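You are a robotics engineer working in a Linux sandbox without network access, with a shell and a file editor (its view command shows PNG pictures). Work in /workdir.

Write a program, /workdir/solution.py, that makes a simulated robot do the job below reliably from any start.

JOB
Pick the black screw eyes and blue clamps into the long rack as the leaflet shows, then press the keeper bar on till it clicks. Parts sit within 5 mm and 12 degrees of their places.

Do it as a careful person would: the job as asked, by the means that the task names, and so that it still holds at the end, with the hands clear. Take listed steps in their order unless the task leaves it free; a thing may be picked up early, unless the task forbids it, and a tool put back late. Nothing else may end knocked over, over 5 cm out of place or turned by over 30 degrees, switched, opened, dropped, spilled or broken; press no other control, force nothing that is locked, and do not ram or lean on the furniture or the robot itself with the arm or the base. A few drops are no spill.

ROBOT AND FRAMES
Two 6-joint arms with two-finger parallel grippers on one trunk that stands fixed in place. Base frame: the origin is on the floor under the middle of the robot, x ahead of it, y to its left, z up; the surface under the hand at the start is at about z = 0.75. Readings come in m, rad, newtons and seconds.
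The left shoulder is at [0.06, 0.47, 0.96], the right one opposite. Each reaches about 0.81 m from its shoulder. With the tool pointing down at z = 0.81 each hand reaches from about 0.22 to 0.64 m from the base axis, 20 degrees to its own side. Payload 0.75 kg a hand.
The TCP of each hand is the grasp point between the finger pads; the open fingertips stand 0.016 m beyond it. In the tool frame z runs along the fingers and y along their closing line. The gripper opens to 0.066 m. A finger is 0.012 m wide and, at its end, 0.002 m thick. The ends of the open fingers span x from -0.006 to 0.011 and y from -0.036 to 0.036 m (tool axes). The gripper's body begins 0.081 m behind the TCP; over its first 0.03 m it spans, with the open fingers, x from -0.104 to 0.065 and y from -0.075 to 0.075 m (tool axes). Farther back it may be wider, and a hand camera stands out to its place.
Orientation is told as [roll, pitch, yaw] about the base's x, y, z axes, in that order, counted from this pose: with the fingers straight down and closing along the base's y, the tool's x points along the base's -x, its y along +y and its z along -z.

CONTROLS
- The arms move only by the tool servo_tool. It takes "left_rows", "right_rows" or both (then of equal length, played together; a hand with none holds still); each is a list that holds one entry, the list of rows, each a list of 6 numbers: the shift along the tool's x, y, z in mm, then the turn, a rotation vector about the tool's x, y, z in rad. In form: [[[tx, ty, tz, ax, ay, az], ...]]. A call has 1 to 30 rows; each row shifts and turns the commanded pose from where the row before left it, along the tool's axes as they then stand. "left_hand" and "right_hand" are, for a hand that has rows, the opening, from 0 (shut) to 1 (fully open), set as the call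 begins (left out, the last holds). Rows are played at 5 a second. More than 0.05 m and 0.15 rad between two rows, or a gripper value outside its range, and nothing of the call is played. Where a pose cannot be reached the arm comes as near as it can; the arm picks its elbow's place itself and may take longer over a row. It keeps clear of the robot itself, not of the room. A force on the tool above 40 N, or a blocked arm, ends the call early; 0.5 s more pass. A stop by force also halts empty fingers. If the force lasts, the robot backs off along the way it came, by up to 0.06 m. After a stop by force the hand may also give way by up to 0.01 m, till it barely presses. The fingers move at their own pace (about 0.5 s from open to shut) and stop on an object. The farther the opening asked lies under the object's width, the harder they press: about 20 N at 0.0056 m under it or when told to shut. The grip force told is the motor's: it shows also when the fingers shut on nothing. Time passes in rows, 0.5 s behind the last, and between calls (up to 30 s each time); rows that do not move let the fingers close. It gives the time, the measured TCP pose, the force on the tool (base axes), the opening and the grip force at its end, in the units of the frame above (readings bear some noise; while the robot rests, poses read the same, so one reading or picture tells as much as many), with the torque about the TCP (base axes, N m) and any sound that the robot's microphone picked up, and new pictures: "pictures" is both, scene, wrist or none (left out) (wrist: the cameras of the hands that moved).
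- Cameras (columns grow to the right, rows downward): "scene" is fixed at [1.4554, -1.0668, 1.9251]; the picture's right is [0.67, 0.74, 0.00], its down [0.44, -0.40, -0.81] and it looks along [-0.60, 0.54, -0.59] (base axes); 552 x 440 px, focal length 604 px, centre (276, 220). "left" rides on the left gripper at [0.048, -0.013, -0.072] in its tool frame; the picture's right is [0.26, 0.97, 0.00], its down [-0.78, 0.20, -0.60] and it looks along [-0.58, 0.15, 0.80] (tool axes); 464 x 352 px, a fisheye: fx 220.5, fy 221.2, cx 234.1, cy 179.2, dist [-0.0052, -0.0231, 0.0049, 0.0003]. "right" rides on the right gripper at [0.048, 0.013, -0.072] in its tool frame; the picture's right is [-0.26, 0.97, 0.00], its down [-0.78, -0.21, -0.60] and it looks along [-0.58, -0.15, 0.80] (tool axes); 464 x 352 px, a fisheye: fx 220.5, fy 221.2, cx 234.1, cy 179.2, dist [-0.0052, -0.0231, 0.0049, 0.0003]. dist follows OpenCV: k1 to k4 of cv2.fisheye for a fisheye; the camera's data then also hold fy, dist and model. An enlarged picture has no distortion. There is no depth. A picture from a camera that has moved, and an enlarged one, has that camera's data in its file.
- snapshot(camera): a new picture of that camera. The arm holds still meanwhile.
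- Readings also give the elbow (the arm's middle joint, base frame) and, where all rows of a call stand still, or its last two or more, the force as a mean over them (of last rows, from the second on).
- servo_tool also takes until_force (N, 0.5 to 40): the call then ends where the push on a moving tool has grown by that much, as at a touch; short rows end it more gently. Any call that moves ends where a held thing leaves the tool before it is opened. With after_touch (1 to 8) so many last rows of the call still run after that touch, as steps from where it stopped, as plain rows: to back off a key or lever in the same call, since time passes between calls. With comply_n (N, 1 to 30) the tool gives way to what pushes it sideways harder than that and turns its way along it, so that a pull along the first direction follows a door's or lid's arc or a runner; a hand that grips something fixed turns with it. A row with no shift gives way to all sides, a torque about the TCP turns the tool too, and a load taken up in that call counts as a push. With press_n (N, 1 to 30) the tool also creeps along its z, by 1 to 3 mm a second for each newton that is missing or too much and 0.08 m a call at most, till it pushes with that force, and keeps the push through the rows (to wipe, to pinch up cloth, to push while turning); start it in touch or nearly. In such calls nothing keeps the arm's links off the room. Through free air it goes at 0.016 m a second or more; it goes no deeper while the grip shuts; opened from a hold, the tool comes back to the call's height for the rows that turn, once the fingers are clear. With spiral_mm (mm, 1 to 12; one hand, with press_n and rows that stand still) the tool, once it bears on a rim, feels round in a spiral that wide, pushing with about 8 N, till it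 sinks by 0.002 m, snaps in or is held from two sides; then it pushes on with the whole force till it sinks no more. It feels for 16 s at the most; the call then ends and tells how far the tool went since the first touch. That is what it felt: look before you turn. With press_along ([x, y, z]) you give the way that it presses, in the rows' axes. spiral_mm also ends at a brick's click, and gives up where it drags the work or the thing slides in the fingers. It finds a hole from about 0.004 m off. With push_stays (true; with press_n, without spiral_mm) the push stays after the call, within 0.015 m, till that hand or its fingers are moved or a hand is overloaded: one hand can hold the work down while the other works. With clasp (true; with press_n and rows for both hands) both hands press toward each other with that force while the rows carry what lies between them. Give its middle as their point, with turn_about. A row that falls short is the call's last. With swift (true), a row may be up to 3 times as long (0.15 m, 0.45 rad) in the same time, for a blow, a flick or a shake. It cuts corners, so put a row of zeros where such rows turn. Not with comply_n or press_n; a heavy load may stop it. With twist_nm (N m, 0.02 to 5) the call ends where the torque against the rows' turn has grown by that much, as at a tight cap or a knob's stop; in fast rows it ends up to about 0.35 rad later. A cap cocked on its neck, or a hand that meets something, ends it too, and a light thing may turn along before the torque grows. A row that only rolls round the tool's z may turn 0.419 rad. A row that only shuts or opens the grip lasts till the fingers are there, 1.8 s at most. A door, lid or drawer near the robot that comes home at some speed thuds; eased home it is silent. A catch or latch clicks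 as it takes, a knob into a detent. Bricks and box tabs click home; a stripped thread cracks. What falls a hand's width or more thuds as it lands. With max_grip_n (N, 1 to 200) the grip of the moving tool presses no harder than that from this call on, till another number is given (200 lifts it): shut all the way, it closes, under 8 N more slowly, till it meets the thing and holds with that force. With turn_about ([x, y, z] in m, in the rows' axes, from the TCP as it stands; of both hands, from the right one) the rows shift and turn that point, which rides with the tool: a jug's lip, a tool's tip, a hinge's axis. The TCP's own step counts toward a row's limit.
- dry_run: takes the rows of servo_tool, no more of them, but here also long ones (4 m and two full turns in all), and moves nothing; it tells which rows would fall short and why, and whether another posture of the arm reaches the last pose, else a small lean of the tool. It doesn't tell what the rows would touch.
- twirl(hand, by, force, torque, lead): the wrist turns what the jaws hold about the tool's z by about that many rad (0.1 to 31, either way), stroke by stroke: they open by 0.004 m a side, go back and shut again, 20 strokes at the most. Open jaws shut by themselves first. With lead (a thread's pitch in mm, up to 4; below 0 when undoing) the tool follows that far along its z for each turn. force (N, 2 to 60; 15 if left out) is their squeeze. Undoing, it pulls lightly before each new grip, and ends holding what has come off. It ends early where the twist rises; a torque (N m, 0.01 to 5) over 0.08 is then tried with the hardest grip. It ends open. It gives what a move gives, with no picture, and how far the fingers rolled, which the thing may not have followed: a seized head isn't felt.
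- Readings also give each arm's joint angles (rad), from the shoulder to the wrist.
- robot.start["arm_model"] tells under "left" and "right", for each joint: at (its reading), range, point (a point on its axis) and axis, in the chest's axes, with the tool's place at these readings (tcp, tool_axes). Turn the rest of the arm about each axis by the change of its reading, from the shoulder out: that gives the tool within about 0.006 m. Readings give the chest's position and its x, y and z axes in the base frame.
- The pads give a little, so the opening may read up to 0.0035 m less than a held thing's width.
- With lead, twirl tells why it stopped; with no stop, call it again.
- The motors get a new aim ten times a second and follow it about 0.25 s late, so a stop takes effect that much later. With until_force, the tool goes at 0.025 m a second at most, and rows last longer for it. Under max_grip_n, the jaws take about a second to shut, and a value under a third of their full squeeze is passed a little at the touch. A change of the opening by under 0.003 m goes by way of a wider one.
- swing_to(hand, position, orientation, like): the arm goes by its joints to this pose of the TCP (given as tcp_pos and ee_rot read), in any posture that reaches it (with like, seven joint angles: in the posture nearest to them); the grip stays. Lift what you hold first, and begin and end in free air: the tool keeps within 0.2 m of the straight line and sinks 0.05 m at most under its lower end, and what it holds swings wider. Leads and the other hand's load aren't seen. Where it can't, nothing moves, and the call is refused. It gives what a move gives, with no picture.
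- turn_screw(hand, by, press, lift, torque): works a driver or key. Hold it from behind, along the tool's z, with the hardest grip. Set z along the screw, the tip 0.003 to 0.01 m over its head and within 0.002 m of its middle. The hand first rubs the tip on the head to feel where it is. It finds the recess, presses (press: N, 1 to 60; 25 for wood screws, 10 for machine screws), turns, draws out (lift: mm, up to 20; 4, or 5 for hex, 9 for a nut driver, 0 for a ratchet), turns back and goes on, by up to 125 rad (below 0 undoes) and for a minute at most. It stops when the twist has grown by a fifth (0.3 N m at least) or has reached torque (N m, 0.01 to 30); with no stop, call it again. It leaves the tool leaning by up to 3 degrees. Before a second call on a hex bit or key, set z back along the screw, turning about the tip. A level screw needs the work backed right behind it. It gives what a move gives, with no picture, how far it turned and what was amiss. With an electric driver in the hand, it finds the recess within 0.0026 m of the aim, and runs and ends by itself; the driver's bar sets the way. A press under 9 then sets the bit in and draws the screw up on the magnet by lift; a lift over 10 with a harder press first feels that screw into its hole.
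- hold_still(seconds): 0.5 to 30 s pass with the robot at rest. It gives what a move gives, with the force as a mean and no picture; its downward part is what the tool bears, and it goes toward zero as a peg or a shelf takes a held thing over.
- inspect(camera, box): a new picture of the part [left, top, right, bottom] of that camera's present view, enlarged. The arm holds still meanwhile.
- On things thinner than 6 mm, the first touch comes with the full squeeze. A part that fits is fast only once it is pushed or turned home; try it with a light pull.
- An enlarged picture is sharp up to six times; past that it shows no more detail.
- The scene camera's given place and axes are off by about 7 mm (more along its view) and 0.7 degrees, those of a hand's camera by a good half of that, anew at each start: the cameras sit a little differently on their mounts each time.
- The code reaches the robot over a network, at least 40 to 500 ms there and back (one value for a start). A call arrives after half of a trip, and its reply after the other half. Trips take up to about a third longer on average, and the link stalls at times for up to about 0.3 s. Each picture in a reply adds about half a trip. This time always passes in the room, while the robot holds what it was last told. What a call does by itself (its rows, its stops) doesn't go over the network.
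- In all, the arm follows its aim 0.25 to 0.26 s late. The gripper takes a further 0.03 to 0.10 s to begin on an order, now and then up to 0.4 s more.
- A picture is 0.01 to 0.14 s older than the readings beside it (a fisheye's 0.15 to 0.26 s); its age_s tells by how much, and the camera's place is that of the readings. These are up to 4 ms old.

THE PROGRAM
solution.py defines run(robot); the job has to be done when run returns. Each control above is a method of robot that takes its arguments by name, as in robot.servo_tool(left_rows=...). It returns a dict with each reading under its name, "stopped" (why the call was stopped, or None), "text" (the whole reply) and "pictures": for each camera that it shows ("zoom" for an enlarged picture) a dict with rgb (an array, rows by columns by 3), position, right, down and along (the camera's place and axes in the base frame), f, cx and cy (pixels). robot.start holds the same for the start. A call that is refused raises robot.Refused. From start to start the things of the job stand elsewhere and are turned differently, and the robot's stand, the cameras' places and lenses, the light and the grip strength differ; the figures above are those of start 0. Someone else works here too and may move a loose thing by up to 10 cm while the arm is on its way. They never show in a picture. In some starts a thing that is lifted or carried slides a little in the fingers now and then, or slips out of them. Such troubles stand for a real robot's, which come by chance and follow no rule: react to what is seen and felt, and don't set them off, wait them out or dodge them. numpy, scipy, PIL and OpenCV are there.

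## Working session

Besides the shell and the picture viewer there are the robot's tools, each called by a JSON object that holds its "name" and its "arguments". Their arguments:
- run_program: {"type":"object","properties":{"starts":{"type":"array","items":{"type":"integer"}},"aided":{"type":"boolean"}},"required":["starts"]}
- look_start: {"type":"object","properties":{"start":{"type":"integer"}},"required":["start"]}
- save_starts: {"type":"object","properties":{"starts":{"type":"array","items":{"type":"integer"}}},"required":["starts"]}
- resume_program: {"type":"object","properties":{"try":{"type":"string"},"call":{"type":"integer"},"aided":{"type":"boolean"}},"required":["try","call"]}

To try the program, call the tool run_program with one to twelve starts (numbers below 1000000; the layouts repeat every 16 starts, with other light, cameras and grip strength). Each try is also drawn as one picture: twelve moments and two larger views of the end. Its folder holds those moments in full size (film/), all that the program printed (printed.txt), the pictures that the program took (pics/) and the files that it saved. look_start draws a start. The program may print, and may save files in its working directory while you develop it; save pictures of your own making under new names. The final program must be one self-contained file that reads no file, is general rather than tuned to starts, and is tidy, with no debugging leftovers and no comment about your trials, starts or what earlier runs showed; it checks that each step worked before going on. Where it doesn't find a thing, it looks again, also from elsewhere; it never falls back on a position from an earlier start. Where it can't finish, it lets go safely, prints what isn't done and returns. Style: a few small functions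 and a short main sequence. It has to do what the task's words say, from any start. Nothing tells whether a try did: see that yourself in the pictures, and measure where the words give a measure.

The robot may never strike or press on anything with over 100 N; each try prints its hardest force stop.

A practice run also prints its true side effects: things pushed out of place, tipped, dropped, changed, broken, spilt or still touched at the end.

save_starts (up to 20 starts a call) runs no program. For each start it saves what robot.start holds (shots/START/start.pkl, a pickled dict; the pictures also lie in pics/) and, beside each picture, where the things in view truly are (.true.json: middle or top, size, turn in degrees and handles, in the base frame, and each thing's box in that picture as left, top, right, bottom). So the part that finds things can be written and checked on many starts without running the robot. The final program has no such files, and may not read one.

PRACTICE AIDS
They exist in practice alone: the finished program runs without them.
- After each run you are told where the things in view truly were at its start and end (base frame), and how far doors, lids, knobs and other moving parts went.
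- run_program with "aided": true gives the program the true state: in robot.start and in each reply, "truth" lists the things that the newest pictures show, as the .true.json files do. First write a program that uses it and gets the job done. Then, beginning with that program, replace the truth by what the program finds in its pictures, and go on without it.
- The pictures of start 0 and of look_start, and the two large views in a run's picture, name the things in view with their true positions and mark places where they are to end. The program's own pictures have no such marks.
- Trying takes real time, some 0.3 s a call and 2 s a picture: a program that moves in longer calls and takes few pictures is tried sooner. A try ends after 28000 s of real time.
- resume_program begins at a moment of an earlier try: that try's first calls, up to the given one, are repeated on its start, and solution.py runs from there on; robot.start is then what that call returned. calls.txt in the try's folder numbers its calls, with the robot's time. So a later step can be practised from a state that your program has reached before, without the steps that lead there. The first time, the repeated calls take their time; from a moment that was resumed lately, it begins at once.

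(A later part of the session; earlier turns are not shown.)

```bash
cd /workdir && cat src/4_arm.py src/5_kinds.py
```

```text
# ---------------------------------------------------------------- arms

UPPER_ARM, FOREARM, HAND = 305.9, 300, 199.7
LOWEST = np.array([-2.9, -1.2, 0.42, -1.5, 0.3, -2.98])
HIGHEST = np.array([2.9, 1.39, 2.7, 1.5, 2.13, 2.98])
LEEWAY = np.array([0.1, 0.022, 0.12, 0.1, 0.06, 0.06])  # from these limits to the joints' ends
SPIN = np.eye(6)[5]
FRICTION_SLACK = np.array([5.3, 13, 6.5, 1.5, 1, 4.5]) / 1000
LEAST_TURN = np.array([1.2, 2.5, 3, 2, 2, 3]) / 1000
DROOP = np.array([0, -14, -3, 0, -4, 0]) / 1000


class Arm:
    def __init__(self, robot, side, errors):
        self.robot, self.side, self.reply = robot, side, robot.start
        self.shoulder = 1000 * np.add(robot.start["chest position"], robot.start["arm_model"][side]["point"][1])
        self.shoulder = self.shoulder.round()
        self.lens = robot.start["pictures"][side]
        self.mount = inv(self.reading) @ camera_pose(self.lens)
        self.command, self.lead = self.angles + DROOP, DROOP
        self.errors, self.calibrated = errors, False
        self.load = self.hold = None  # what the fingers hold, and its pose in the tool frame
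        self.source = None  # the pose in which it lay
        self.clicked = False

    @property
    def reading(self):
        roll, pitch, yaw = self.reply[f"{self.side}_ee_rot"]
        place = np.multiply(self.reply[f"{self.side}_tcp_pos"], 1000)
        return shift(*place) @ turn(Z, yaw) @ turn(Y, pitch) @ turn(X, roll) @ DOWN

    @property
    def angles(self):
        return self.inverse(self.reading)

    @property
    def width(self):
        return 1000 * self.reply[f"{self.side}_gripper_width"]

    def links(self, angles):
        """The poses of the forearm, at the elbow, and of the tool."""
        swing, lean, bend, roll, pitch, spin = np.moveaxis(angles, -1, 0)
        elbow = shift(*self.shoulder) @ turn(Z, swing) @ turn(Y, lean) @ shift(z=UPPER_ARM) @ turn(Y, bend)
        return elbow, elbow @ shift(z=FOREARM) @ turn(Z, roll) @ turn(Y, pitch) @ turn(Z, spin) @ shift(z=HAND)

    def inverse(self, tool):
        wrist = tool[..., :3, 3] - HAND * tool[..., :3, Z] - self.shoulder
        length = norm(wrist, axis=-1)
        swing = np.arctan2(wrist[..., Y], wrist[..., X])
        bend = np.arccos(np.clip((length ** 2 - UPPER_ARM ** 2 - FOREARM ** 2) / (2 * UPPER_ARM * FOREARM), -1, 1))
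        lean = np.arccos(wrist[..., Z] / length) - np.arctan2(np.sin(bend), UPPER_ARM / FOREARM + np.cos(bend))
        hand = turn(Y, -lean - bend) @ turn(Z, -swing) @ tool
        return np.stack([swing, lean, bend, np.arctan2(hand[..., Y, Z], hand[..., X, Z]),
                         np.arccos(np.clip(hand[..., Z, Z], -1, 1)), np.arctan2(hand[..., Z, Y], -hand[..., Z, X])], -1)

    def misreading(self, angles):
        """How far the joints truly stand from their readings: by offset, by sag and by scale."""
        _, lean, bend, roll, pitch, _ = np.moveaxis(angles, -1, 0)
        out, up = np.sin(lean + bend), np.cos(lean + bend)
        elbow = 0.3 * out + 0.08 * (out * np.cos(pitch) + up * np.cos(roll) * np.sin(pitch))
        levers = np.stack([0 * out, elbow + 0.3 * np.sin(lean), elbow, -0.08 * out * np.sin(roll) * np.sin(pitch),
                           0.08 * (up * np.sin(pitch) + out * np.cos(roll) * np.cos(pitch)), 0 * out], -1)
        return self.errors[0] + self.errors[1] * levers + self.errors[2] * (angles - [0, 0.8, 0.8, 0, 1.3, 0])

    def tool_at(self, angles):
        return self.links(angles + self.misreading(angles))[1]

    def camera_at(self, angles):
        return self.tool_at(angles) @ self.mount @ twist(self.errors[3])

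    def angles_for(self, tool):
        true = self.inverse(tool)
        return true - self.misreading(true - self.misreading(true))

    def reaches(self, tools, slack=0):
        angles = self.angles_for(tools)
        return ((angles > LOWEST - slack) & (angles < HIGHEST + slack)).all(-1)

    @property
    def tool(self):
        return self.tool_at(self.angles)

    def listen(self, reply):
        self.clicked |= any(sound in str(reply.get("heard")) for sound in ("snap", "click"))
        return reply

    def play(self, rows, opening=None, **options):
        if opening is not None:
            options[f"{self.side}_hand"] = float(np.clip(opening / FULL_OPENING, 0, 1))
        for first in range(0, len(rows), 30):
            options[f"{self.side}_rows"] = [rows[first:first + 30].tolist()]
            self.reply = self.listen(self.robot.servo_tool(**options))
            if self.reply["stopped"] or "out of reach" in self.reply["text"] or "press_n" in options:
                self.command, self.lead = self.angles + DROOP, DROOP
                return False
        return True

    def move(self, goal, step=30, touching=False, **options):
        """Turns the joints to the goal. Each is commanded ahead by what its friction takes up."""
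        change = goal - self.angles
        slack = np.sign(change) * (abs(change) > LEAST_TURN) * FRICTION_SLACK
        start, self.command = self.command, np.clip(goal + self.lead + slack, LOWEST - LEEWAY, HIGHEST + LEEWAY)
        for count in itertools.count(1):
            poses = self.links(np.linspace(start, self.command, count + 1))[1]
            rows = untwist(inv(poses[:-1]) @ poses[1:])
            if norm(rows[:, :3], axis=1).max() <= step and norm(rows[:, 3:], axis=1).max() <= 0.13:
                break
        arrived = self.play(np.vstack([rows, np.zeros((1, 6))]), **options)
        if touching:
            return
        if not arrived:
            raise Failed(f"the {self.side} arm was stopped: {self.reply['stopped'] or 'out of reach'}")
        trust = np.clip(0.35 + 2 * abs(change).max(), 0, 0.9)
        self.lead = np.clip(self.lead + trust * (goal - self.angles), -0.05, 0.05)

    def picture(self, points, margin):
        """An enlarged picture of the points and a margin around them, with the fingers masked."""
        camera = self.camera_at(self.angles)
        local = np.vstack(apply(inv(camera) @ shift(*margin * grid((-1, 1), (-1, 1)).T), points))
        flat = local[:, :2] / np.maximum(local[:, 2:], 5)
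        corners = np.clip([flat.min(0), flat.max(0)], [-1.3, -1.15], [1.3, 0.7])
        box = unit(corners) * np.arctan(norm(corners, axis=1, keepdims=True)) * self.lens["f"]
        size = self.lens["rgb"].shape[1::-1]
        box = np.clip(box + [self.lens["cx"], self.lens["cy"]], [[0, 0], [40, 40]], [np.subtract(size, 40), size])
        reply = self.listen(self.robot.inspect(camera=self.side, box=box.round().astype(int).ravel().tolist()))
        view = View(reply["pictures"]["zoom"], camera, self.angles)
        for finger in np.concatenate([finger_corners(self.width, back) for back in (-1.5, 80)], 1):
            view.hide(apply(self.tool, finger))
        return view


# ---------------------------------------------------------------- the parts

FINGERTIP = shift(3.5, 0, 15.5)
BOTH_WAYS = turn(Z, [0, np.pi])
GRIP = np.dtype([("tool", float, (4, 4)), ("shut", float, (4, 4)), ("opening", float), ("cost", float),
                 ("for_seat", bool)])


def grips(places, opening, depths, pitches, rolls, round_bar=False, cost=0, for_seat=True):
    """Tool poses in a part's frame, before and after the fingers have shut and squared the part up."""
    depth, pitch, roll = grid(depths, np.radians(pitches), np.radians(rolls)).T
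    square = shift(z=4.9 * abs(np.sin(pitch)) - depth) @ turn(Y, pitch) @ turn(X, np.pi) @ inv(FINGERTIP)
    places = places.reshape(-1, 1, 4, 4)
    table = np.zeros((len(places), len(depth)), GRIP)
    table["tool"] = places @ turn(X, roll) @ square
    table["shut"] = table["tool"] if round_bar else places @ square
    table["opening"], table["for_seat"] = opening, for_seat
    table["cost"] = cost + (depth - depths[0]) ** 2 + 10 * pitch ** 2 + (10 if round_bar else 40) * roll ** 2
    return table.ravel()


def rolled(degrees, keel=0):
    """Attitudes of a part that is rolled about its lower edge, which runs at the angle keel to its length."""
    return turn(X, np.radians(degrees)) @ turn(Z, -keel * np.sign(degrees))


@dataclass(eq=False)
class Kind:
    name: str
    count: int
    model: np.ndarray
    proof: tuple  # so many points of its outline, and such a share of them, have to be seen
    blob: tuple  # greatest width and least area of its colour, seen from above
    lies: np.ndarray  # the attitudes in which it may lie
    boxes: list  # poses and sizes that enclose it
    grips: np.ndarray
    seats: np.ndarray  # in the rack's frame
    heights: tuple  # over its seat: free of everything, just over what guides it, and inside that
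    play: float


@dataclass(eq=False)
class Thing:
    kind: Kind
    pose: np.ndarray
    seated: bool = False

    @property
    def points(self):
        return apply(self.pose, self.kind.model[:, :3])

    @property
    def middle(self):
        return self.points.mean(0)

    @property
    def hulls(self):
        return [apply(self.pose @ pose, grid(*[(-0.5, 0.5)] * 3) * size) for pose, size in self.kind.boxes]


EYE = Kind(
    "black screw eye", 3, EYE_MODEL, proof=(65, 0.5), blob=(18, 150), lies=rolled([0, -40, 40]),
    boxes=[(shift(), (31, 31, 5.5)), (shift(-41), (53, 6, 5.5))],
    grips=grips(shift(-35), 14, (2.7, 1.7, 0.7), range(-40, 41, 10), range(-45, 46, 9), round_bar=True),
    seats=PEGS @ shift(z=10.75), heights=(60, 12, 1), play=2)
CLAMP = Kind(
    "blue clamp", 3, CLAMP_MODEL, proof=(30, 0.4), blob=(36, 50),
    lies=rolled([0, -21, 21, -42, 42, -65, 65, 90], keel=0.26),
    boxes=[(lever, (51, 4, 12)) for lever in LEVERS],
    grips=np.r_[grips(LEVERS @ shift(-18), 11, (-0.3, -1.5), range(-40, 21, 10), range(-30, 31, 10)),
                grips(LEVERS @ rolled([90, -90]) @ BOTH_WAYS[:, None], 22, (-10, -12), range(-40, 41, 10),
                      range(-30, 31, 10), for_seat=False)],
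    seats=POCKETS @ shift(-0.8, 0, 6), heights=(25, 8, 0.5), play=1.7)
BAR = Kind(
    "keeper bar", 1, BAR_MODEL, proof=(75, 0.55), blob=(42, 1100), lies=rolled([0]),
    boxes=[(shift(), (125, 18, 16))],
    grips=np.r_[grips(BOTH_WAYS @ shift(8), 27, (4, 2), range(-30, 31, 10), range(-10, 11, 5)),
                grips(BOTH_WAYS[:, None] @ shift([-54, -30, 0, 30, 54]), 24, (3, 0, -3), range(-30, 31, 15),
                      range(-24, 25, 8), cost=1, for_seat=False)],
    seats=PEGS[1] @ shift(z=48) @ turn(Z, np.pi / 2) @ BOTH_WAYS, heights=(30, 15, 6), play=1.8)
KINDS = EYE, CLAMP, BAR
```

```bash
cd /workdir && cat src/6_cell.py
```

```text
# ---------------------------------------------------------------- what is known of the workplace

ARM_ERRORS = np.array([[0.025, 0.025, 0.025, 0.04, 0.04, 0.04], [0, 0.03, 0.03, 0.25, 0.25, 0],
                       [0.008, 0.015, 0.015, 0.015, 0.015, 0.003], [4, 4, 4, 0.007, 0.007, 0.007]]).ravel()
DRIFT = np.r_[0.15, 0.15, 0.0007, np.tile(np.pad(np.full(6, 0.0002), (0, 18)), 2)]


class Cell:
    def __init__(self, robot):
        self.robot = robot
        self.state = np.zeros(3 + 2 * len(ARM_ERRORS))  # the rack's x, y and yaw, then each arm's errors
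        self.covariance = np.diag(np.r_[0, 0, 0, ARM_ERRORS, ARM_ERRORS] ** 2)
        self.arms = [Arm(robot, side, errors)
                     for side, errors in zip(("left", "right"), self.state[3:].reshape(2, 4, 6))]
        self.things = []
        self.furniture = {"table": (shift(450, 0, TABLE_Z - 101), (900, 2000, 200)),
                          "leaflet": (shift(450, 0, TABLE_Z), (400, 2000, 540))}  # anywhere, until it is seen
        self.setbacks = 0

    @property
    def rack(self):
        return shift(*self.state[:2], RACK_Z) @ turn(Z, self.state[2])

    def doubt_rack(self, mm):
        self.covariance[:3, :3] += np.diag([mm, mm, mm / 200]) ** 2

    def learn(self, arm, view, model, where):
        """Kalman update of the state from a model whose pose, where(), follows from that state."""
        angles = arm.angles
        expected = inv(where()) @ arm.camera_at(angles)
        nudged = []
        for i in range(len(self.state)):
            self.state[i] += 1e-5
            nudged.append(expected @ inv(arm.camera_at(angles)) @ where())
            self.state[i] -= 1e-5
        slope = untwist(np.array(nudged)).T / 1e-5
        prior = slope @ self.covariance @ slope.T + spread(0.25, 0.001)
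        doubt = np.sqrt(prior[:3, :3].trace())
        nudges = [np.zeros(6), *RANDOM.normal(size=(int(doubt), 6)) @ np.linalg.cholesky(prior).T]
        found = max(fit(model, where(), [view], prior, min(2 + 2.5 * doubt, 25), nudge=nudge) for nudge in nudges)
        if (found.matched < 25 + 5 * doubt * (model is RACK_MODEL)
                or found.share < 0.45 + min(doubt / 50, 15 / found.matched)):
            return False
        gain = self.covariance @ slope.T @ inv(prior)
        self.state += gain @ untwist(inv(where()) @ found.pose)
        self.covariance -= gain @ (prior - found.covariance) @ gain.T
        view.pose = arm.camera_at(angles)
        return True

    def hide_things(self, view, but=None):
        for thing in self.things:
            for hull in thing.hulls if thing is not but else []:
                view.hide(hull)

    def look(self, arm, points, margin):
        """A picture of the points and their surroundings. What it shows of the rack is learned from."""
        view = arm.picture(points, margin)
        clear = view.clear.copy()
        self.hide_things(view)
        self.covariance += np.diag(DRIFT ** 2)
        view.shows_rack = self.learn(arm, view, RACK_MODEL, lambda: self.rack)
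        view.clear = clear
        return view

    def obstacles(self, without):
        rack = [(shift(z=-3), (100, 330, 6)), *((pocket @ shift(z=1), (62, 44, 3)) for pocket in POCKETS)]
        for peg in PEGS:
            rack += [(peg @ shift(z=25), (12, 12, 54)), (peg @ shift(z=4), (32, 32, 8)),
                     (peg @ shift(-56, 0, 7), (6, 18, 14))]
        boxes = [*self.furniture.values(), *((self.rack @ pose, size) for pose, size in rack)]
        return boxes + [(thing.pose @ pose, size) for thing in self.things if thing is not without
                        for pose, size in thing.kind.boxes]

    def things_at(self, spot):
        return [thing for thing in self.things if norm((thing.middle - spot)[:2]) < 16]

    def free_seats(self, thing):
        taken = [other.pose for other in self.things if other.kind is thing.kind and other is not thing]
        seats = self.rack @ thing.kind.seats
        return seats[[all(norm((pose - seat)[:2, 3]) > 20 for pose in taken) for seat in seats]]

    def is_seat(self, kind, pose):
        return any(norm(error[:2]) < 3.7 and abs(error[Z]) < 2.8 and norm(error[3:]) < 0.09
                   for error in untwist(inv(self.rack @ kind.seats) @ pose))

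    def loose(self, kind):
        return [thing for thing in self.things if thing.kind is kind and not thing.seated]

    def missing(self, kind):
        return kind.count - sum(thing.kind is kind and thing.seated for thing in self.things)


# ---------------------------------------------------------------- planning

BODY = np.vstack([grid((-76, -40, 0, 37), (-47, 0, 47), [-109], [36]), grid((-60, 0), [0], (-150, -195), [42])])
BODY_GUARD = np.array([(4, 22, -21, 54), (4, -22, -21, 54), (-6, 35, -107, 81), (-6, -35, -107, 81)])
TRUNK = (shift(-60, 0, 726), (400, 2000, 200))
LEANS = np.array([twist([0, 0, 0, x, y, 0]) for x, y in grid(*[np.linspace(-0.6, 0.6, 7)] * 2)])
STOPOVER_COST, HIGHEST_COST = 4, 90


def overlap(middles, radii, boxes):
    """The squared depths to which each set of balls sinks into the boxes."""
    total = np.zeros(middles.shape[:-2])
    for pose, size in boxes:
        x, y, z = np.moveaxis(abs((middles - pose[:3, 3]) @ pose[:3, :3]) - np.divide(size, 2), -1, 0)
        total += np.maximum(radii - np.maximum(np.maximum(x, y), z), 0).max(-1) ** 2
    return total


def intrusion(cell, arm, angles, opening, thing=None, margin=0):
    """How badly the arm, in each of these postures, would meet anything but the thing."""
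    balls = [BODY]
    for back in (0, 4, 9, 16, 25, 36, 50, 70):
        corners = finger_corners(opening, back)
        points = np.vstack([*corners, corners[:, 2:].mean(1)])
        balls.append(np.insert(points, 3, 0.08 * back + margin, 1))
    if arm.load and margin:
        balls.append(np.insert(apply(arm.hold, arm.load.kind.model[::6, :3]), 3, 4 + margin, 1))
    balls = np.vstack(balls)
    elbow, tool = arm.links(angles + arm.misreading(angles))
    return (overlap(apply(tool, balls[:, :3]), balls[:, 3], cell.obstacles(thing or arm.load))
            + overlap(apply(elbow, grid([0], [0], range(0, 301, 30))), 38, cell.furniture.values())
            + overlap(apply(arm.links(angles)[1], BODY_GUARD[:, :3]), BODY_GUARD[:, 3], [TRUNK]) / 4)


def effort(cell, arm, tools, reached, opening, thing=None):
    """What each tool pose costs in lean and in closeness to other things; infinite if not reached."""
    lean = np.arccos(np.clip(-tools[..., Z, Z], -1, 1))
    fine = reached & (lean < 1)
    cost = np.full(fine.shape, np.inf)
    cost[fine] = 10 * lean[fine] ** 2 + 2 * intrusion(cell, arm, arm.angles_for(tools[fine]), opening, thing)
    return cost


def grip_efforts(cell, arm, thing, poses, table, stage):
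    """The effort of each grip (columns) on the thing in each of the poses (rows)."""
    cost = np.zeros((len(poses), len(table)))
    slack = SPIN * (0.2 if stage == "tool" else -0.04)
    for opening in np.unique(table["opening"]):
        some = table["opening"] == opening
        tools = poses[:, None] @ table[stage][some]
        reached = arm.reaches(tools, slack) & arm.reaches(shift(z=70) @ tools, slack)
        cost[:, some] = effort(cell, arm, tools, reached, opening, thing)
    return cost


def stopovers(cell, thing):
    """Free places on the pad to set the thing down, and the cost of getting it from there to a seat."""
    kind, (pad, size) = thing.kind, cell.furniture["pad"]

    def resting(poses):
        return shift(z=PAD_Z - (apply(poses, kind.model[:, :3])[..., Z] - kind.model[:, 9]).min(-1)) @ poses

    x, y, yaw = grid(range(-75, 76, 25), range(-240, 241, 30), np.radians(range(0, 360, 30))).T
    places = resting(shift(pad[X, 3] + x, pad[Y, 3] + y) @ turn(Z, yaw) @ shift(*-kind.model[:, :3].mean(0)))
    points = apply(places, kind.model[::4, :3])
    on_pad = (abs(apply(inv(pad), points)[..., :2]) < np.divide(size[:2], 2) - 10).all((1, 2))
    places = places[on_pad & (overlap(points * [1, 1, 0] + [0, 0, PAD_Z + 15], 14, cell.obstacles(thing)) < 9)]
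    table = kind.grips[kind.grips["for_seat"] & (kind.grips["cost"] < 1.6)]
    onward = [table["cost"] + grip_efforts(cell, arm, thing, places, table, "tool")
              + grip_efforts(cell, arm, thing, cell.free_seats(thing), table, "shut").min(0, initial=30)
              for arm in cell.arms]
    lies = kind.lies[kind.lies[:, Z, Z] > 0.7]  # let go like this, it falls flat
    costs = STOPOVER_COST + np.min(onward, (0, 2))[:, None] + 17 * (1 - lies[:, Z, Z])
    return resting(places[:, None] @ lies).reshape(-1, 4, 4), costs.reshape(-1, 1)


@dataclass(order=True)
class Plan:
    cost: float
    arm: Arm = field(compare=False)
    grip: np.void = field(compare=False, default=None)
    target: np.ndarray = field(compare=False, default=None)


def plan_with(cell, arm, thing, table):
    """The cheapest way to a seat with one of these grips: straight there, or by way of the pad."""
    def cheapest(table, targets, extra):
        cost = table["cost"] + extra + grip_efforts(cell, arm, thing, targets, table, "shut")
        if not cost.size:
            return Plan(np.inf, arm)
        target, grip = np.unravel_index(cost.argmin(), cost.shape)
        return Plan(cost.min(), arm, table[grip], targets[target])

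    plan = cheapest(table[table["for_seat"]][:120], cell.free_seats(thing), 0)
    if plan.cost > table["cost"][0] + STOPOVER_COST:
        return min(plan, cheapest(table[:10], *stopovers(cell, thing)))
    return plan


def plan_pick(cell, arm, thing):
    table = thing.kind.grips.copy()
    table["cost"] += grip_efforts(cell, arm, thing, thing.pose[None], table, "tool")[0]
    table["cost"] += 2 * cell.setbacks * RANDOM.random(len(table))  # so that a grip that failed gives way to others
    return plan_with(cell, arm, thing, table[np.argsort(table["cost"])])


# ---------------------------------------------------------------- moving

NODS = np.array([twist([0, 0, 0, x, y, 0]) for x, y in sorted(grid(*[np.linspace(-0.18, 0.18, 13)] * 2), key=norm)])


def posture(arm, tool):
    """The joint angles for a tool pose, leant about the fingertips as little as it takes to reach it."""
    tools = tool @ FINGERTIP @ NODS @ inv(FINGERTIP)
    reached = arm.reaches(tools, LEEWAY / 2 + SPIN)
    if not reached.any():
        raise Failed(f"the {arm.side} hand does not reach {tool[:3, 3].round()}")
    return arm.angles_for(tools[reached.argmax()])


def within_limits(angles):
    return angles.clip(LOWEST - LEEWAY / 2, HIGHEST + LEEWAY / 2)


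def hazard(cell, arm, routes, opening):
    """What each route, a list of postures, costs in length and in closeness to things."""
    postures = np.linspace(routes[:, :-1], routes[:, 1:], 15, axis=2)
    elbows, tools = arm.links(postures)
    steps = norm(np.diff(apply(tools, [(0, 0, 0), (-80, 0, -110)]), axis=2), axis=-1).max(-1)
    over_shoulder = np.maximum(130 - norm((apply(elbows, [0, 0, FOREARM]) - arm.shoulder)[..., 0, :2], axis=-1), 0)
    closeness = intrusion(cell, arm, postures, opening, margin=8) + over_shoulder ** 2
    return ((1 + closeness[..., 1:] + closeness[..., :-1]) * steps).sum((1, 2))


def travel(cell, arm, tool, **options):
    """Takes the arm to a tool pose, by a raised detour where the straight way is not free."""
    start, goal = arm.angles, within_limits(posture(arm, tool))
    opening = max(arm.width, options.get("opening", 0))
    routes = np.tile([start, start, goal, goal], (80, 1, 1))
    stops = [goal]
    if intrusion(cell, arm, np.linspace(start, goal, 31), opening, margin=8).max() > 4:
        detours = RANDOM.normal([0, -0.3, 0, 0, 0.3, 0], [0.15, 0.15, 0.15, 0, 0.1, 0.3], (80, 2, 6))
        routes[:, 1:3] = within_limits(routes[:, 1:3] + detours * RANDOM.random((80, 2, 1)) ** 2)
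        stops = routes[hazard(cell, arm, routes, opening).argmin(), 1:]
    for stop in stops:
        arm.move(stop, **options)


def creep(arm, tool, touching=False):
    arm.move(within_limits(np.unwrap([arm.angles, posture(arm, tool)], axis=0)[1]), 6, touching)


def settle(arm, tool, tolerance, tries=6):
    """Repeats a short move until the fingertips are within the tolerance along x, y and z."""
    for _ in range(tries):
        creep(arm, tool)
        if norm(((arm.tool - tool) @ FINGERTIP)[:3, 3] / tolerance) < 1:
            return True
    return False


def upright(arm):
    """The attitude of the tool in which its camera looks straight ahead and down."""
    return turn(Z, -0.26 * np.sign(arm.shoulder[Y])) @ DOWN


def park(cell, arm):
    pose = shift(250, 620 if arm.side == "left" else -370, 1120) @ upright(arm)
    if norm((arm.tool - pose)[:3, 3]) > 60:
        travel(cell, arm, pose)


def aim(cell, arm, spot, offset, opening, yaw=0):
    """Parks the other arm and brings the spot to the offset in the tool's frame, as upright as may be,
    and so that the camera sees it from another side than it does now."""
    for other in cell.arms:
        if other is not arm:
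            park(cell, other)
    yaws = np.linspace(-3, 3, 21)
    tools = shift(*spot) @ LEANS[:, None] @ turn(Z, yaw + yaws) @ upright(arm) @ shift(*np.negative(offset))
    cost = effort(cell, arm, tools, arm.reaches(tools), FULL_OPENING) + 3 * yaws ** 2
    cost += np.maximum(7 - norm(((tools - arm.tool) @ arm.mount)[..., :3, 3], axis=-1) / 10, 0) ** 2
    if cost.min() > HIGHEST_COST:
        raise Failed(f"the {arm.side} hand cannot get a view of {np.round(spot)}")
    travel(cell, arm, tools[np.unravel_index(cost.argmin(), cost.shape)], opening=opening)
```

```bash
cd /workdir && cat src/7_find.py src/8_job.py
```

```text
# ---------------------------------------------------------------- finding things

AREA = np.moveaxis(np.mgrid[150:720:1.5, -450:650:1.5, PAD_Z + 3:PAD_Z + 4][..., 0], 0, -1)


def disc(width):
    return cv2.getStructuringElement(cv2.MORPH_ELLIPSE, (round(width / 3) * 2 + 1,) * 2)


def from_above(view, image):
    return (sample(image, view.project(AREA)) > 0.5).astype(np.uint8)


def blobs(view, colour, widest, least_area):
    """The middles of the narrow patches of a colour that lie on the warm tones of the workplace."""
    mask, ground = (from_above(view, colour_mask(view, shade)) for shade in (colour, LIT))
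    unseen = 1 - from_above(view, view.clear)
    mask[cv2.dilate(cv2.erode(mask | unseen, disc(widest)), disc(widest + 6)) > 0] = 0
    count, labels = cv2.connectedComponents(cv2.dilate(mask, disc(21 if colour == BLUE else 6)))
    for label in range(1, count):
        patch = (labels == label) & mask
        if patch.sum() * 1.5 ** 2 > least_area and ground[cv2.dilate(patch, disc(30)) > patch].mean() > 0.55:
            yield AREA[patch > 0].mean(0)


def fit_in_turn(model, guess, views, covariance):
    """Fits one view after the other, as the poses of their cameras agree only to a millimetre."""
    total = Fit(guess, covariance, 0, 0)
    for view in views:
        found = fit(model, total.pose, [view], total.covariance + spread(1, 0.001), 7)
        total = Fit(found.pose, found.covariance, total.matched + found.matched, total.share + found.share / len(views))
    return total


def identify(kind, spot, views):
    """The pose of the part of this kind that the views show near the spot, if any."""
    middle = shift(*kind.model[:, :3].mean(0))
    poses = np.vstack(shift(*spot) @ turn(Z, np.radians(range(0, 360, 10))) @ kind.lies[:, None] @ inv(middle))
    level, free = [], []
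    for order in itertools.permutations(views):
        for guess in likely_poses(kind.model, poses, order[0], 5):
            flat = shift(*(guess @ middle)[:3, 3]) @ turn(Z, heading(guess)) @ inv(middle)
            level.append(fit_in_turn(kind.model, flat, order, spread(8, [0.002, 0.002, 0.15])))
            free += [fit_in_turn(kind.model, pose, order, spread(8, 0.15)) for pose in (guess, level[-1].pose)]
    found = plainer(max(level), max(free))
    return found.pose if np.greater((found.matched, found.share), kind.proof).all() else None


def find_rack(cell, arm):
    for x, y in ((420, 90), (360, 60), (480, 60), (420, -20), (420, 200)):
        aim(cell, arm, (x, y, PAD_Z), (-20, 0, 340), 0)
        view = arm.picture((x, y, PAD_Z), 330)
        mask = cv2.morphologyEx(from_above(view, colour_mask(view, ORANGE)), cv2.MORPH_OPEN, disc(40))
        if mask.any():
            poses = shift(*np.median(AREA[mask > 0], 0)[:2], RACK_Z) @ turn(Z, np.radians(range(0, 180, 3)))
            guesses = likely_poses(RACK_MODEL[RACK_MODEL[:, 11] == ORANGE], poses, view, 1)[0] @ BOTH_WAYS
            found = best_fit(RACK_MODEL, [*guesses, cell.rack], [view], spread(10, 0.05), 15)
            if found.share > 0.4:
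                if norm((found.pose - cell.rack)[:2, 3]) > 10:
                    cell.things.clear()
                cell.state[:3] = *found.pose[:2, 3], heading(found.pose)
                cell.doubt_rack(10)
                if cell.look(arm, apply(cell.rack, RACK_MODEL[:, :3]), 15).shows_rack:
                    return
    raise Failed("the rack was not found")


def find_furniture(cell, views):
    """Locates what the arms must keep clear of: the leaflet, the pad, and the foam and trays behind it."""
    def search(model, z, xs, ys, loose):
        guesses = shift(*(grid(xs, ys, [z]) + [*cell.state[:2], 0]).T)
        pose = best_fit(model, guesses, views, spread([50, loose, 0.1], [3e-4, 3e-4, 0.1]), 25, 1.2).pose
        return shift(*pose[:2, 3], z) @ turn(Z, heading(pose))

    leaflet = search(LEAFLET_MODEL, TABLE_Z + 2, (-110, -50, 10), range(-700, -440, 50), 50)
    cell.furniture["leaflet"] = leaflet @ PANEL @ shift(z=-25), (300, 424, 54)
    pad = search(PAD_MODEL, PAD_Z, (-110, -50, 10), (-60, 0, 60), 50)
    cell.furniture["pad"] = pad @ shift(z=-21), (220, 560, 40)
    x, y = pad[:2, 3] - cell.state[:2]
    foam = search(FOAM_MODEL, FOAM_Z, (x + 145, x + 175), [y], 1)
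    cell.furniture["foam"] = foam @ shift(200, -180, -30), (400, 550, 60)
    cell.furniture["trays"] = foam @ shift(27, 300, -38), (100, 330, 60)


def calibrate(cell, arm):
    """Shows the arm's camera the rack from several sides, and its own fingers."""
    spot = apply(cell.rack, [-10, 0.1 * arm.shoulder[Y], 0])[0]
    for yaw, distance, opening in ((0, 170, 50), (1.1, 120, 35), (2.2, 140, 20), (-1.2, 130, 35)):
        aim(cell, arm, spot, (0, 0, distance), opening, -yaw * np.sign(arm.shoulder[Y]))
        cell.look(arm, apply(cell.rack, RACK_MODEL[:, :3]), 10)
        view = cell.look(arm, apply(arm.tool, np.vstack(finger_corners(arm.width, 0))), 22)
        view.clear[4:-4, 4:-4] = 1
        cell.learn(arm, view, finger_model(arm.width), lambda: arm.tool)
    arm.calibrated = True


def note_things(cell, arm, view):
    """Takes a closer picture of every patch nearby that may be a part and is not known yet."""
    for kind in (BAR, CLAMP, EYE):
        for spot in blobs(view, kind.model[0, 11], *kind.blob):
            if abs(spot[Y] - view.pose[Y, 3]) < 300 and spot[X] < cell.state[X] + 190 and not cell.things_at(spot):
                pose = identify(kind, spot, [cell.look(arm, spot, 75)])
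                if pose is not None and not cell.things_at(Thing(kind, pose).middle):
                    cell.things.append(Thing(kind, pose))


def overview(cell):
    """Looks over the whole table from above; after a setback, from other places than before."""
    left, right = cell.arms
    for arm, x, y in ((left, 0, 0), (left, -110, 0), (left, -110, 260), (left, 0, 260),
                      (right, -110, -260), (right, 0, -260)):
        spot = (*cell.state[:2] + (x, y) + RANDOM.uniform(-20, 20, 2) * min(cell.setbacks, 3), PAD_Z)
        aim(cell, arm, spot, (-20, 0, 340), 0)
        yield arm, cell.look(arm, spot, 190)


def survey(cell):
    views = []
    for arm, view in overview(cell):
        note_things(cell, arm, view)
        views.append(view)
    find_furniture(cell, views)


def take_stock(cell):
    """Finds the rack and the loose parts anew, and what else has not been measured yet."""
    left, right = cell.arms
    cell.things = [thing for thing in cell.things if thing.seated]
    find_rack(cell, left)
    if "pad" not in cell.furniture:
        find_furniture(cell, [view for _, view in overview(cell)])
    for arm in (right, left):
        if not arm.calibrated:
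            calibrate(cell, arm)
    survey(cell)


def nearest_arm(cell, thing):
    return min(cell.arms, key=lambda arm: norm(thing.middle - arm.shoulder) + 100 * (arm.side == "right"))


def examine(cell, arm, thing):
    """Locates the thing closely, from two sides, and sees whether it is in a seat."""
    views = []
    for offset in ((25, 55 * np.sign(arm.shoulder[Y]), 95), (30, 0, 85)):
        aim(cell, arm, thing.middle, offset, 45)
        cell.doubt_rack(0.5)
        views.append(cell.look(arm, thing.points, 30))
    for view in views:
        view.pose = arm.camera_at(view.angles)
        cell.hide_things(view, but=thing)
    pose = identify(thing.kind, thing.middle, views)
    if pose is None:
        cell.things.remove(thing)
        raise Failed(f"a {thing.kind.name} is no longer where it was")
    thing.pose, thing.seated = pose, cell.is_seat(thing.kind, pose)
    for double in cell.things_at(thing.middle):
        if double is not thing and double.kind is thing.kind:
            cell.things.remove(double)


# ---------------------------------------------------------------- the job

LEAST_WIDTH = 0.7  # fingers that shut further hold nothing
CLEAR_Z = 860  # a tool at this height is clear of the pegs


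def check_hold(cell, arm, also=np.zeros((0, 3))):
    """Measures how the part sits in the fingers. Tells whether both it and the rack were seen."""
    thing = arm.load
    if arm.width < LEAST_WIDTH:
        raise Failed(f"the {thing.kind.name} is not in the fingers")
    thing.pose = arm.tool @ arm.hold
    cell.doubt_rack(1)
    view = cell.look(arm, np.vstack([thing.points, also]), 25)
    cell.hide_things(view, but=thing)
    swings = arm.tool @ FINGERTIP @ turn(Y, np.linspace(-0.6, 0.6, 7)) @ inv(FINGERTIP) @ arm.hold
    found = plainer(fit(thing.kind.model, thing.pose, [view], spread([3, 1, 1], [0.002, 0.002, 0.02]), 5),
                    best_fit(thing.kind.model, swings, [view], spread([5, 2, 3], 0.1), 7))
    if found.share < 0.45:
        return False
    thing.pose, arm.hold = found.pose, inv(arm.tool) @ found.pose
    return view.shows_rack


def pick(cell, arm, thing, grip):
    travel(cell, arm, thing.pose @ grip["tool"] @ shift(z=-50), opening=grip["opening"])
    settle(arm, thing.pose @ grip["tool"] @ shift(z=-24), (3, 3, 6))
    view = cell.look(arm, thing.points, 25)
    found = fit(thing.kind.model, thing.pose, [view], spread([3, 3, 0.3], [0.002, 0.002, 0.03]), 5)
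    if found.share < 0.4:
        raise Failed(f"a {thing.kind.name} has moved")
    thing.pose = arm.source = found.pose
    settle(arm, thing.pose @ grip["tool"] @ shift(z=-15), (1.5, 1.5, 4))
    settle(arm, thing.pose @ grip["tool"], (3, 3, 1.2), 4)
    arm.play(np.zeros((4, 6)), opening=0)
    arm.load, arm.hold = thing, inv(grip["shut"])
    creep(arm, shift(z=55) @ arm.tool)
    check_hold(cell, arm)


def misfit(thing, target):
    """How far the thing is from the target at most, sideways, and how high above it at least."""
    offsets = thing.points - apply(target, thing.kind.model[:, :3])
    return norm(offsets[:, :2], axis=1).max(), offsets[:, Z].min()


def insert(cell, arm, seat):
    """Lowers the held part into a seat, given in the rack's frame."""
    thing = arm.load
    free, over, inside = thing.kind.heights

    def tool_at(height):
        return shift(z=height) @ cell.rack @ seat @ inv(arm.hold)

    arm.clicked = False
    travel(cell, arm, tool_at(free + 10))
    if not check_hold(cell, arm, apply(cell.rack @ seat, thing.kind.model[:, :3])):
        raise Failed(f"the {thing.kind.name} and its seat are not both in sight")
    settle(arm, tool_at(free), (2, 2, 6))
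    for _ in range(8):
        settle(arm, tool_at(over), (1, 1, 3))
        creep(arm, tool_at(inside), touching=True)
        check_hold(cell, arm)
        sideways, height = misfit(thing, cell.rack @ seat)
        if arm.clicked or sideways < thing.kind.play and height < inside + 2.2:
            return
    raise Failed(f"the {thing.kind.name} does not go into its seat")


def press_home(arm):
    """Pushes the held bar down, harder each time, until it clicks."""
    for force in (4, 10, 18):
        if not arm.clicked:
            arm.play(np.zeros((8, 6)), press_n=force, press_along=(-arm.tool[Z, :3]).tolist())
    return arm.clicked


def set_down(cell, arm, pose):
    travel(cell, arm, shift(z=50) @ pose @ inv(arm.hold))
    check_hold(cell, arm)
    settle(arm, shift(z=12) @ pose @ inv(arm.hold), (4, 4, 2))
    creep(arm, shift(z=1.5) @ pose @ inv(arm.hold), touching=True)
    arm.load.pose = pose


def let_go(arm):
    """Stops pushing, opens the fingers a little and draws them back."""
    arm.load = arm.hold = None
    arm.move(arm.angles, touching=True)
    arm.play(np.zeros((4, 6)), opening=arm.width + 6.5)
    creep(arm, arm.tool @ shift(z=-45))


def transfer(cell, thing):
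    """Takes a loose part to its seat, or to a place on the pad from which it gets there more easily."""
    arm = nearest_arm(cell, thing)
    examine(cell, arm, thing)
    if thing.seated:
        return
    plan = min(plan_pick(cell, arm, thing) for arm in cell.arms)
    if plan.arm is not arm:
        arm = plan.arm
        examine(cell, arm, thing)
        plan = plan_pick(cell, arm, thing)
    if plan.cost > HIGHEST_COST:
        raise Failed(f"there is no safe grip on a {thing.kind.name}")
    pick(cell, arm, thing, plan.grip)
    plan.grip["shut"], plan.grip["cost"] = inv(arm.hold), 0
    plan = plan_with(cell, arm, thing, np.array([plan.grip]))
    if plan.cost > HIGHEST_COST:
        raise Failed(f"the {thing.kind.name} sits askew in the fingers")
    if cell.is_seat(thing.kind, plan.target):
        insert(cell, arm, inv(cell.rack) @ plan.target)
        thing.seated = thing.kind is BAR and press_home(arm)
    else:
        set_down(cell, arm, plan.target)
    let_go(arm)
    if not thing.seated:
        examine(cell, arm, thing)


def free_hands(cell):
    """Raises the hands and puts what one still holds back where it came from."""
    for arm in cell.arms:
        creep(arm, shift(z=max(CLEAR_Z - arm.tool[Z, 3], 0)) @ arm.tool)
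        if arm.load and arm.width > LEAST_WIDTH:
            set_down(cell, arm, arm.source)
        if arm.load:
            let_go(arm)


def advance(cell):
    """Does the next step in the leaflet's order. Before the bar, it looks once more at the parts in the rack."""
    if not cell.missing(EYE) and not cell.missing(CLAMP):
        for thing in [thing for thing in cell.things if thing.seated]:
            examine(cell, nearest_arm(cell, thing), thing)
    kind = next(filter(cell.missing, KINDS))
    loose = cell.loose(kind)
    if not loose:
        raise Failed(f"no loose {kind.name} is in sight")
    transfer(cell, loose[cell.setbacks % len(loose)])


def withdraw(cell):
    for arm in cell.arms:
        park(cell, arm)


def attempt(cell, *steps):
    """Runs the steps and counts the setbacks in a row."""
    try:
        for step in steps:
            step(cell)
        cell.setbacks = 0
    except (Failed, cell.robot.Refused) as trouble:
        print(f"Setback: {trouble}.")
        cell.setbacks += 1


def run(robot):
    cell = Cell(robot)
    attempt(cell, take_stock)
    for _ in range(40):
        if cell.missing(BAR) and cell.setbacks < 6:
            attempt(cell, *[free_hands, take_stock] * bool(cell.setbacks), advance)
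    attempt(cell, free_hands, withdraw)
    missing = [f"{cell.missing(kind)} x {kind.name}" for kind in KINDS if cell.missing(kind)]
    print(f"Not done: {', '.join(missing)}." if missing else "The rack is filled and the keeper bar is on.")
```

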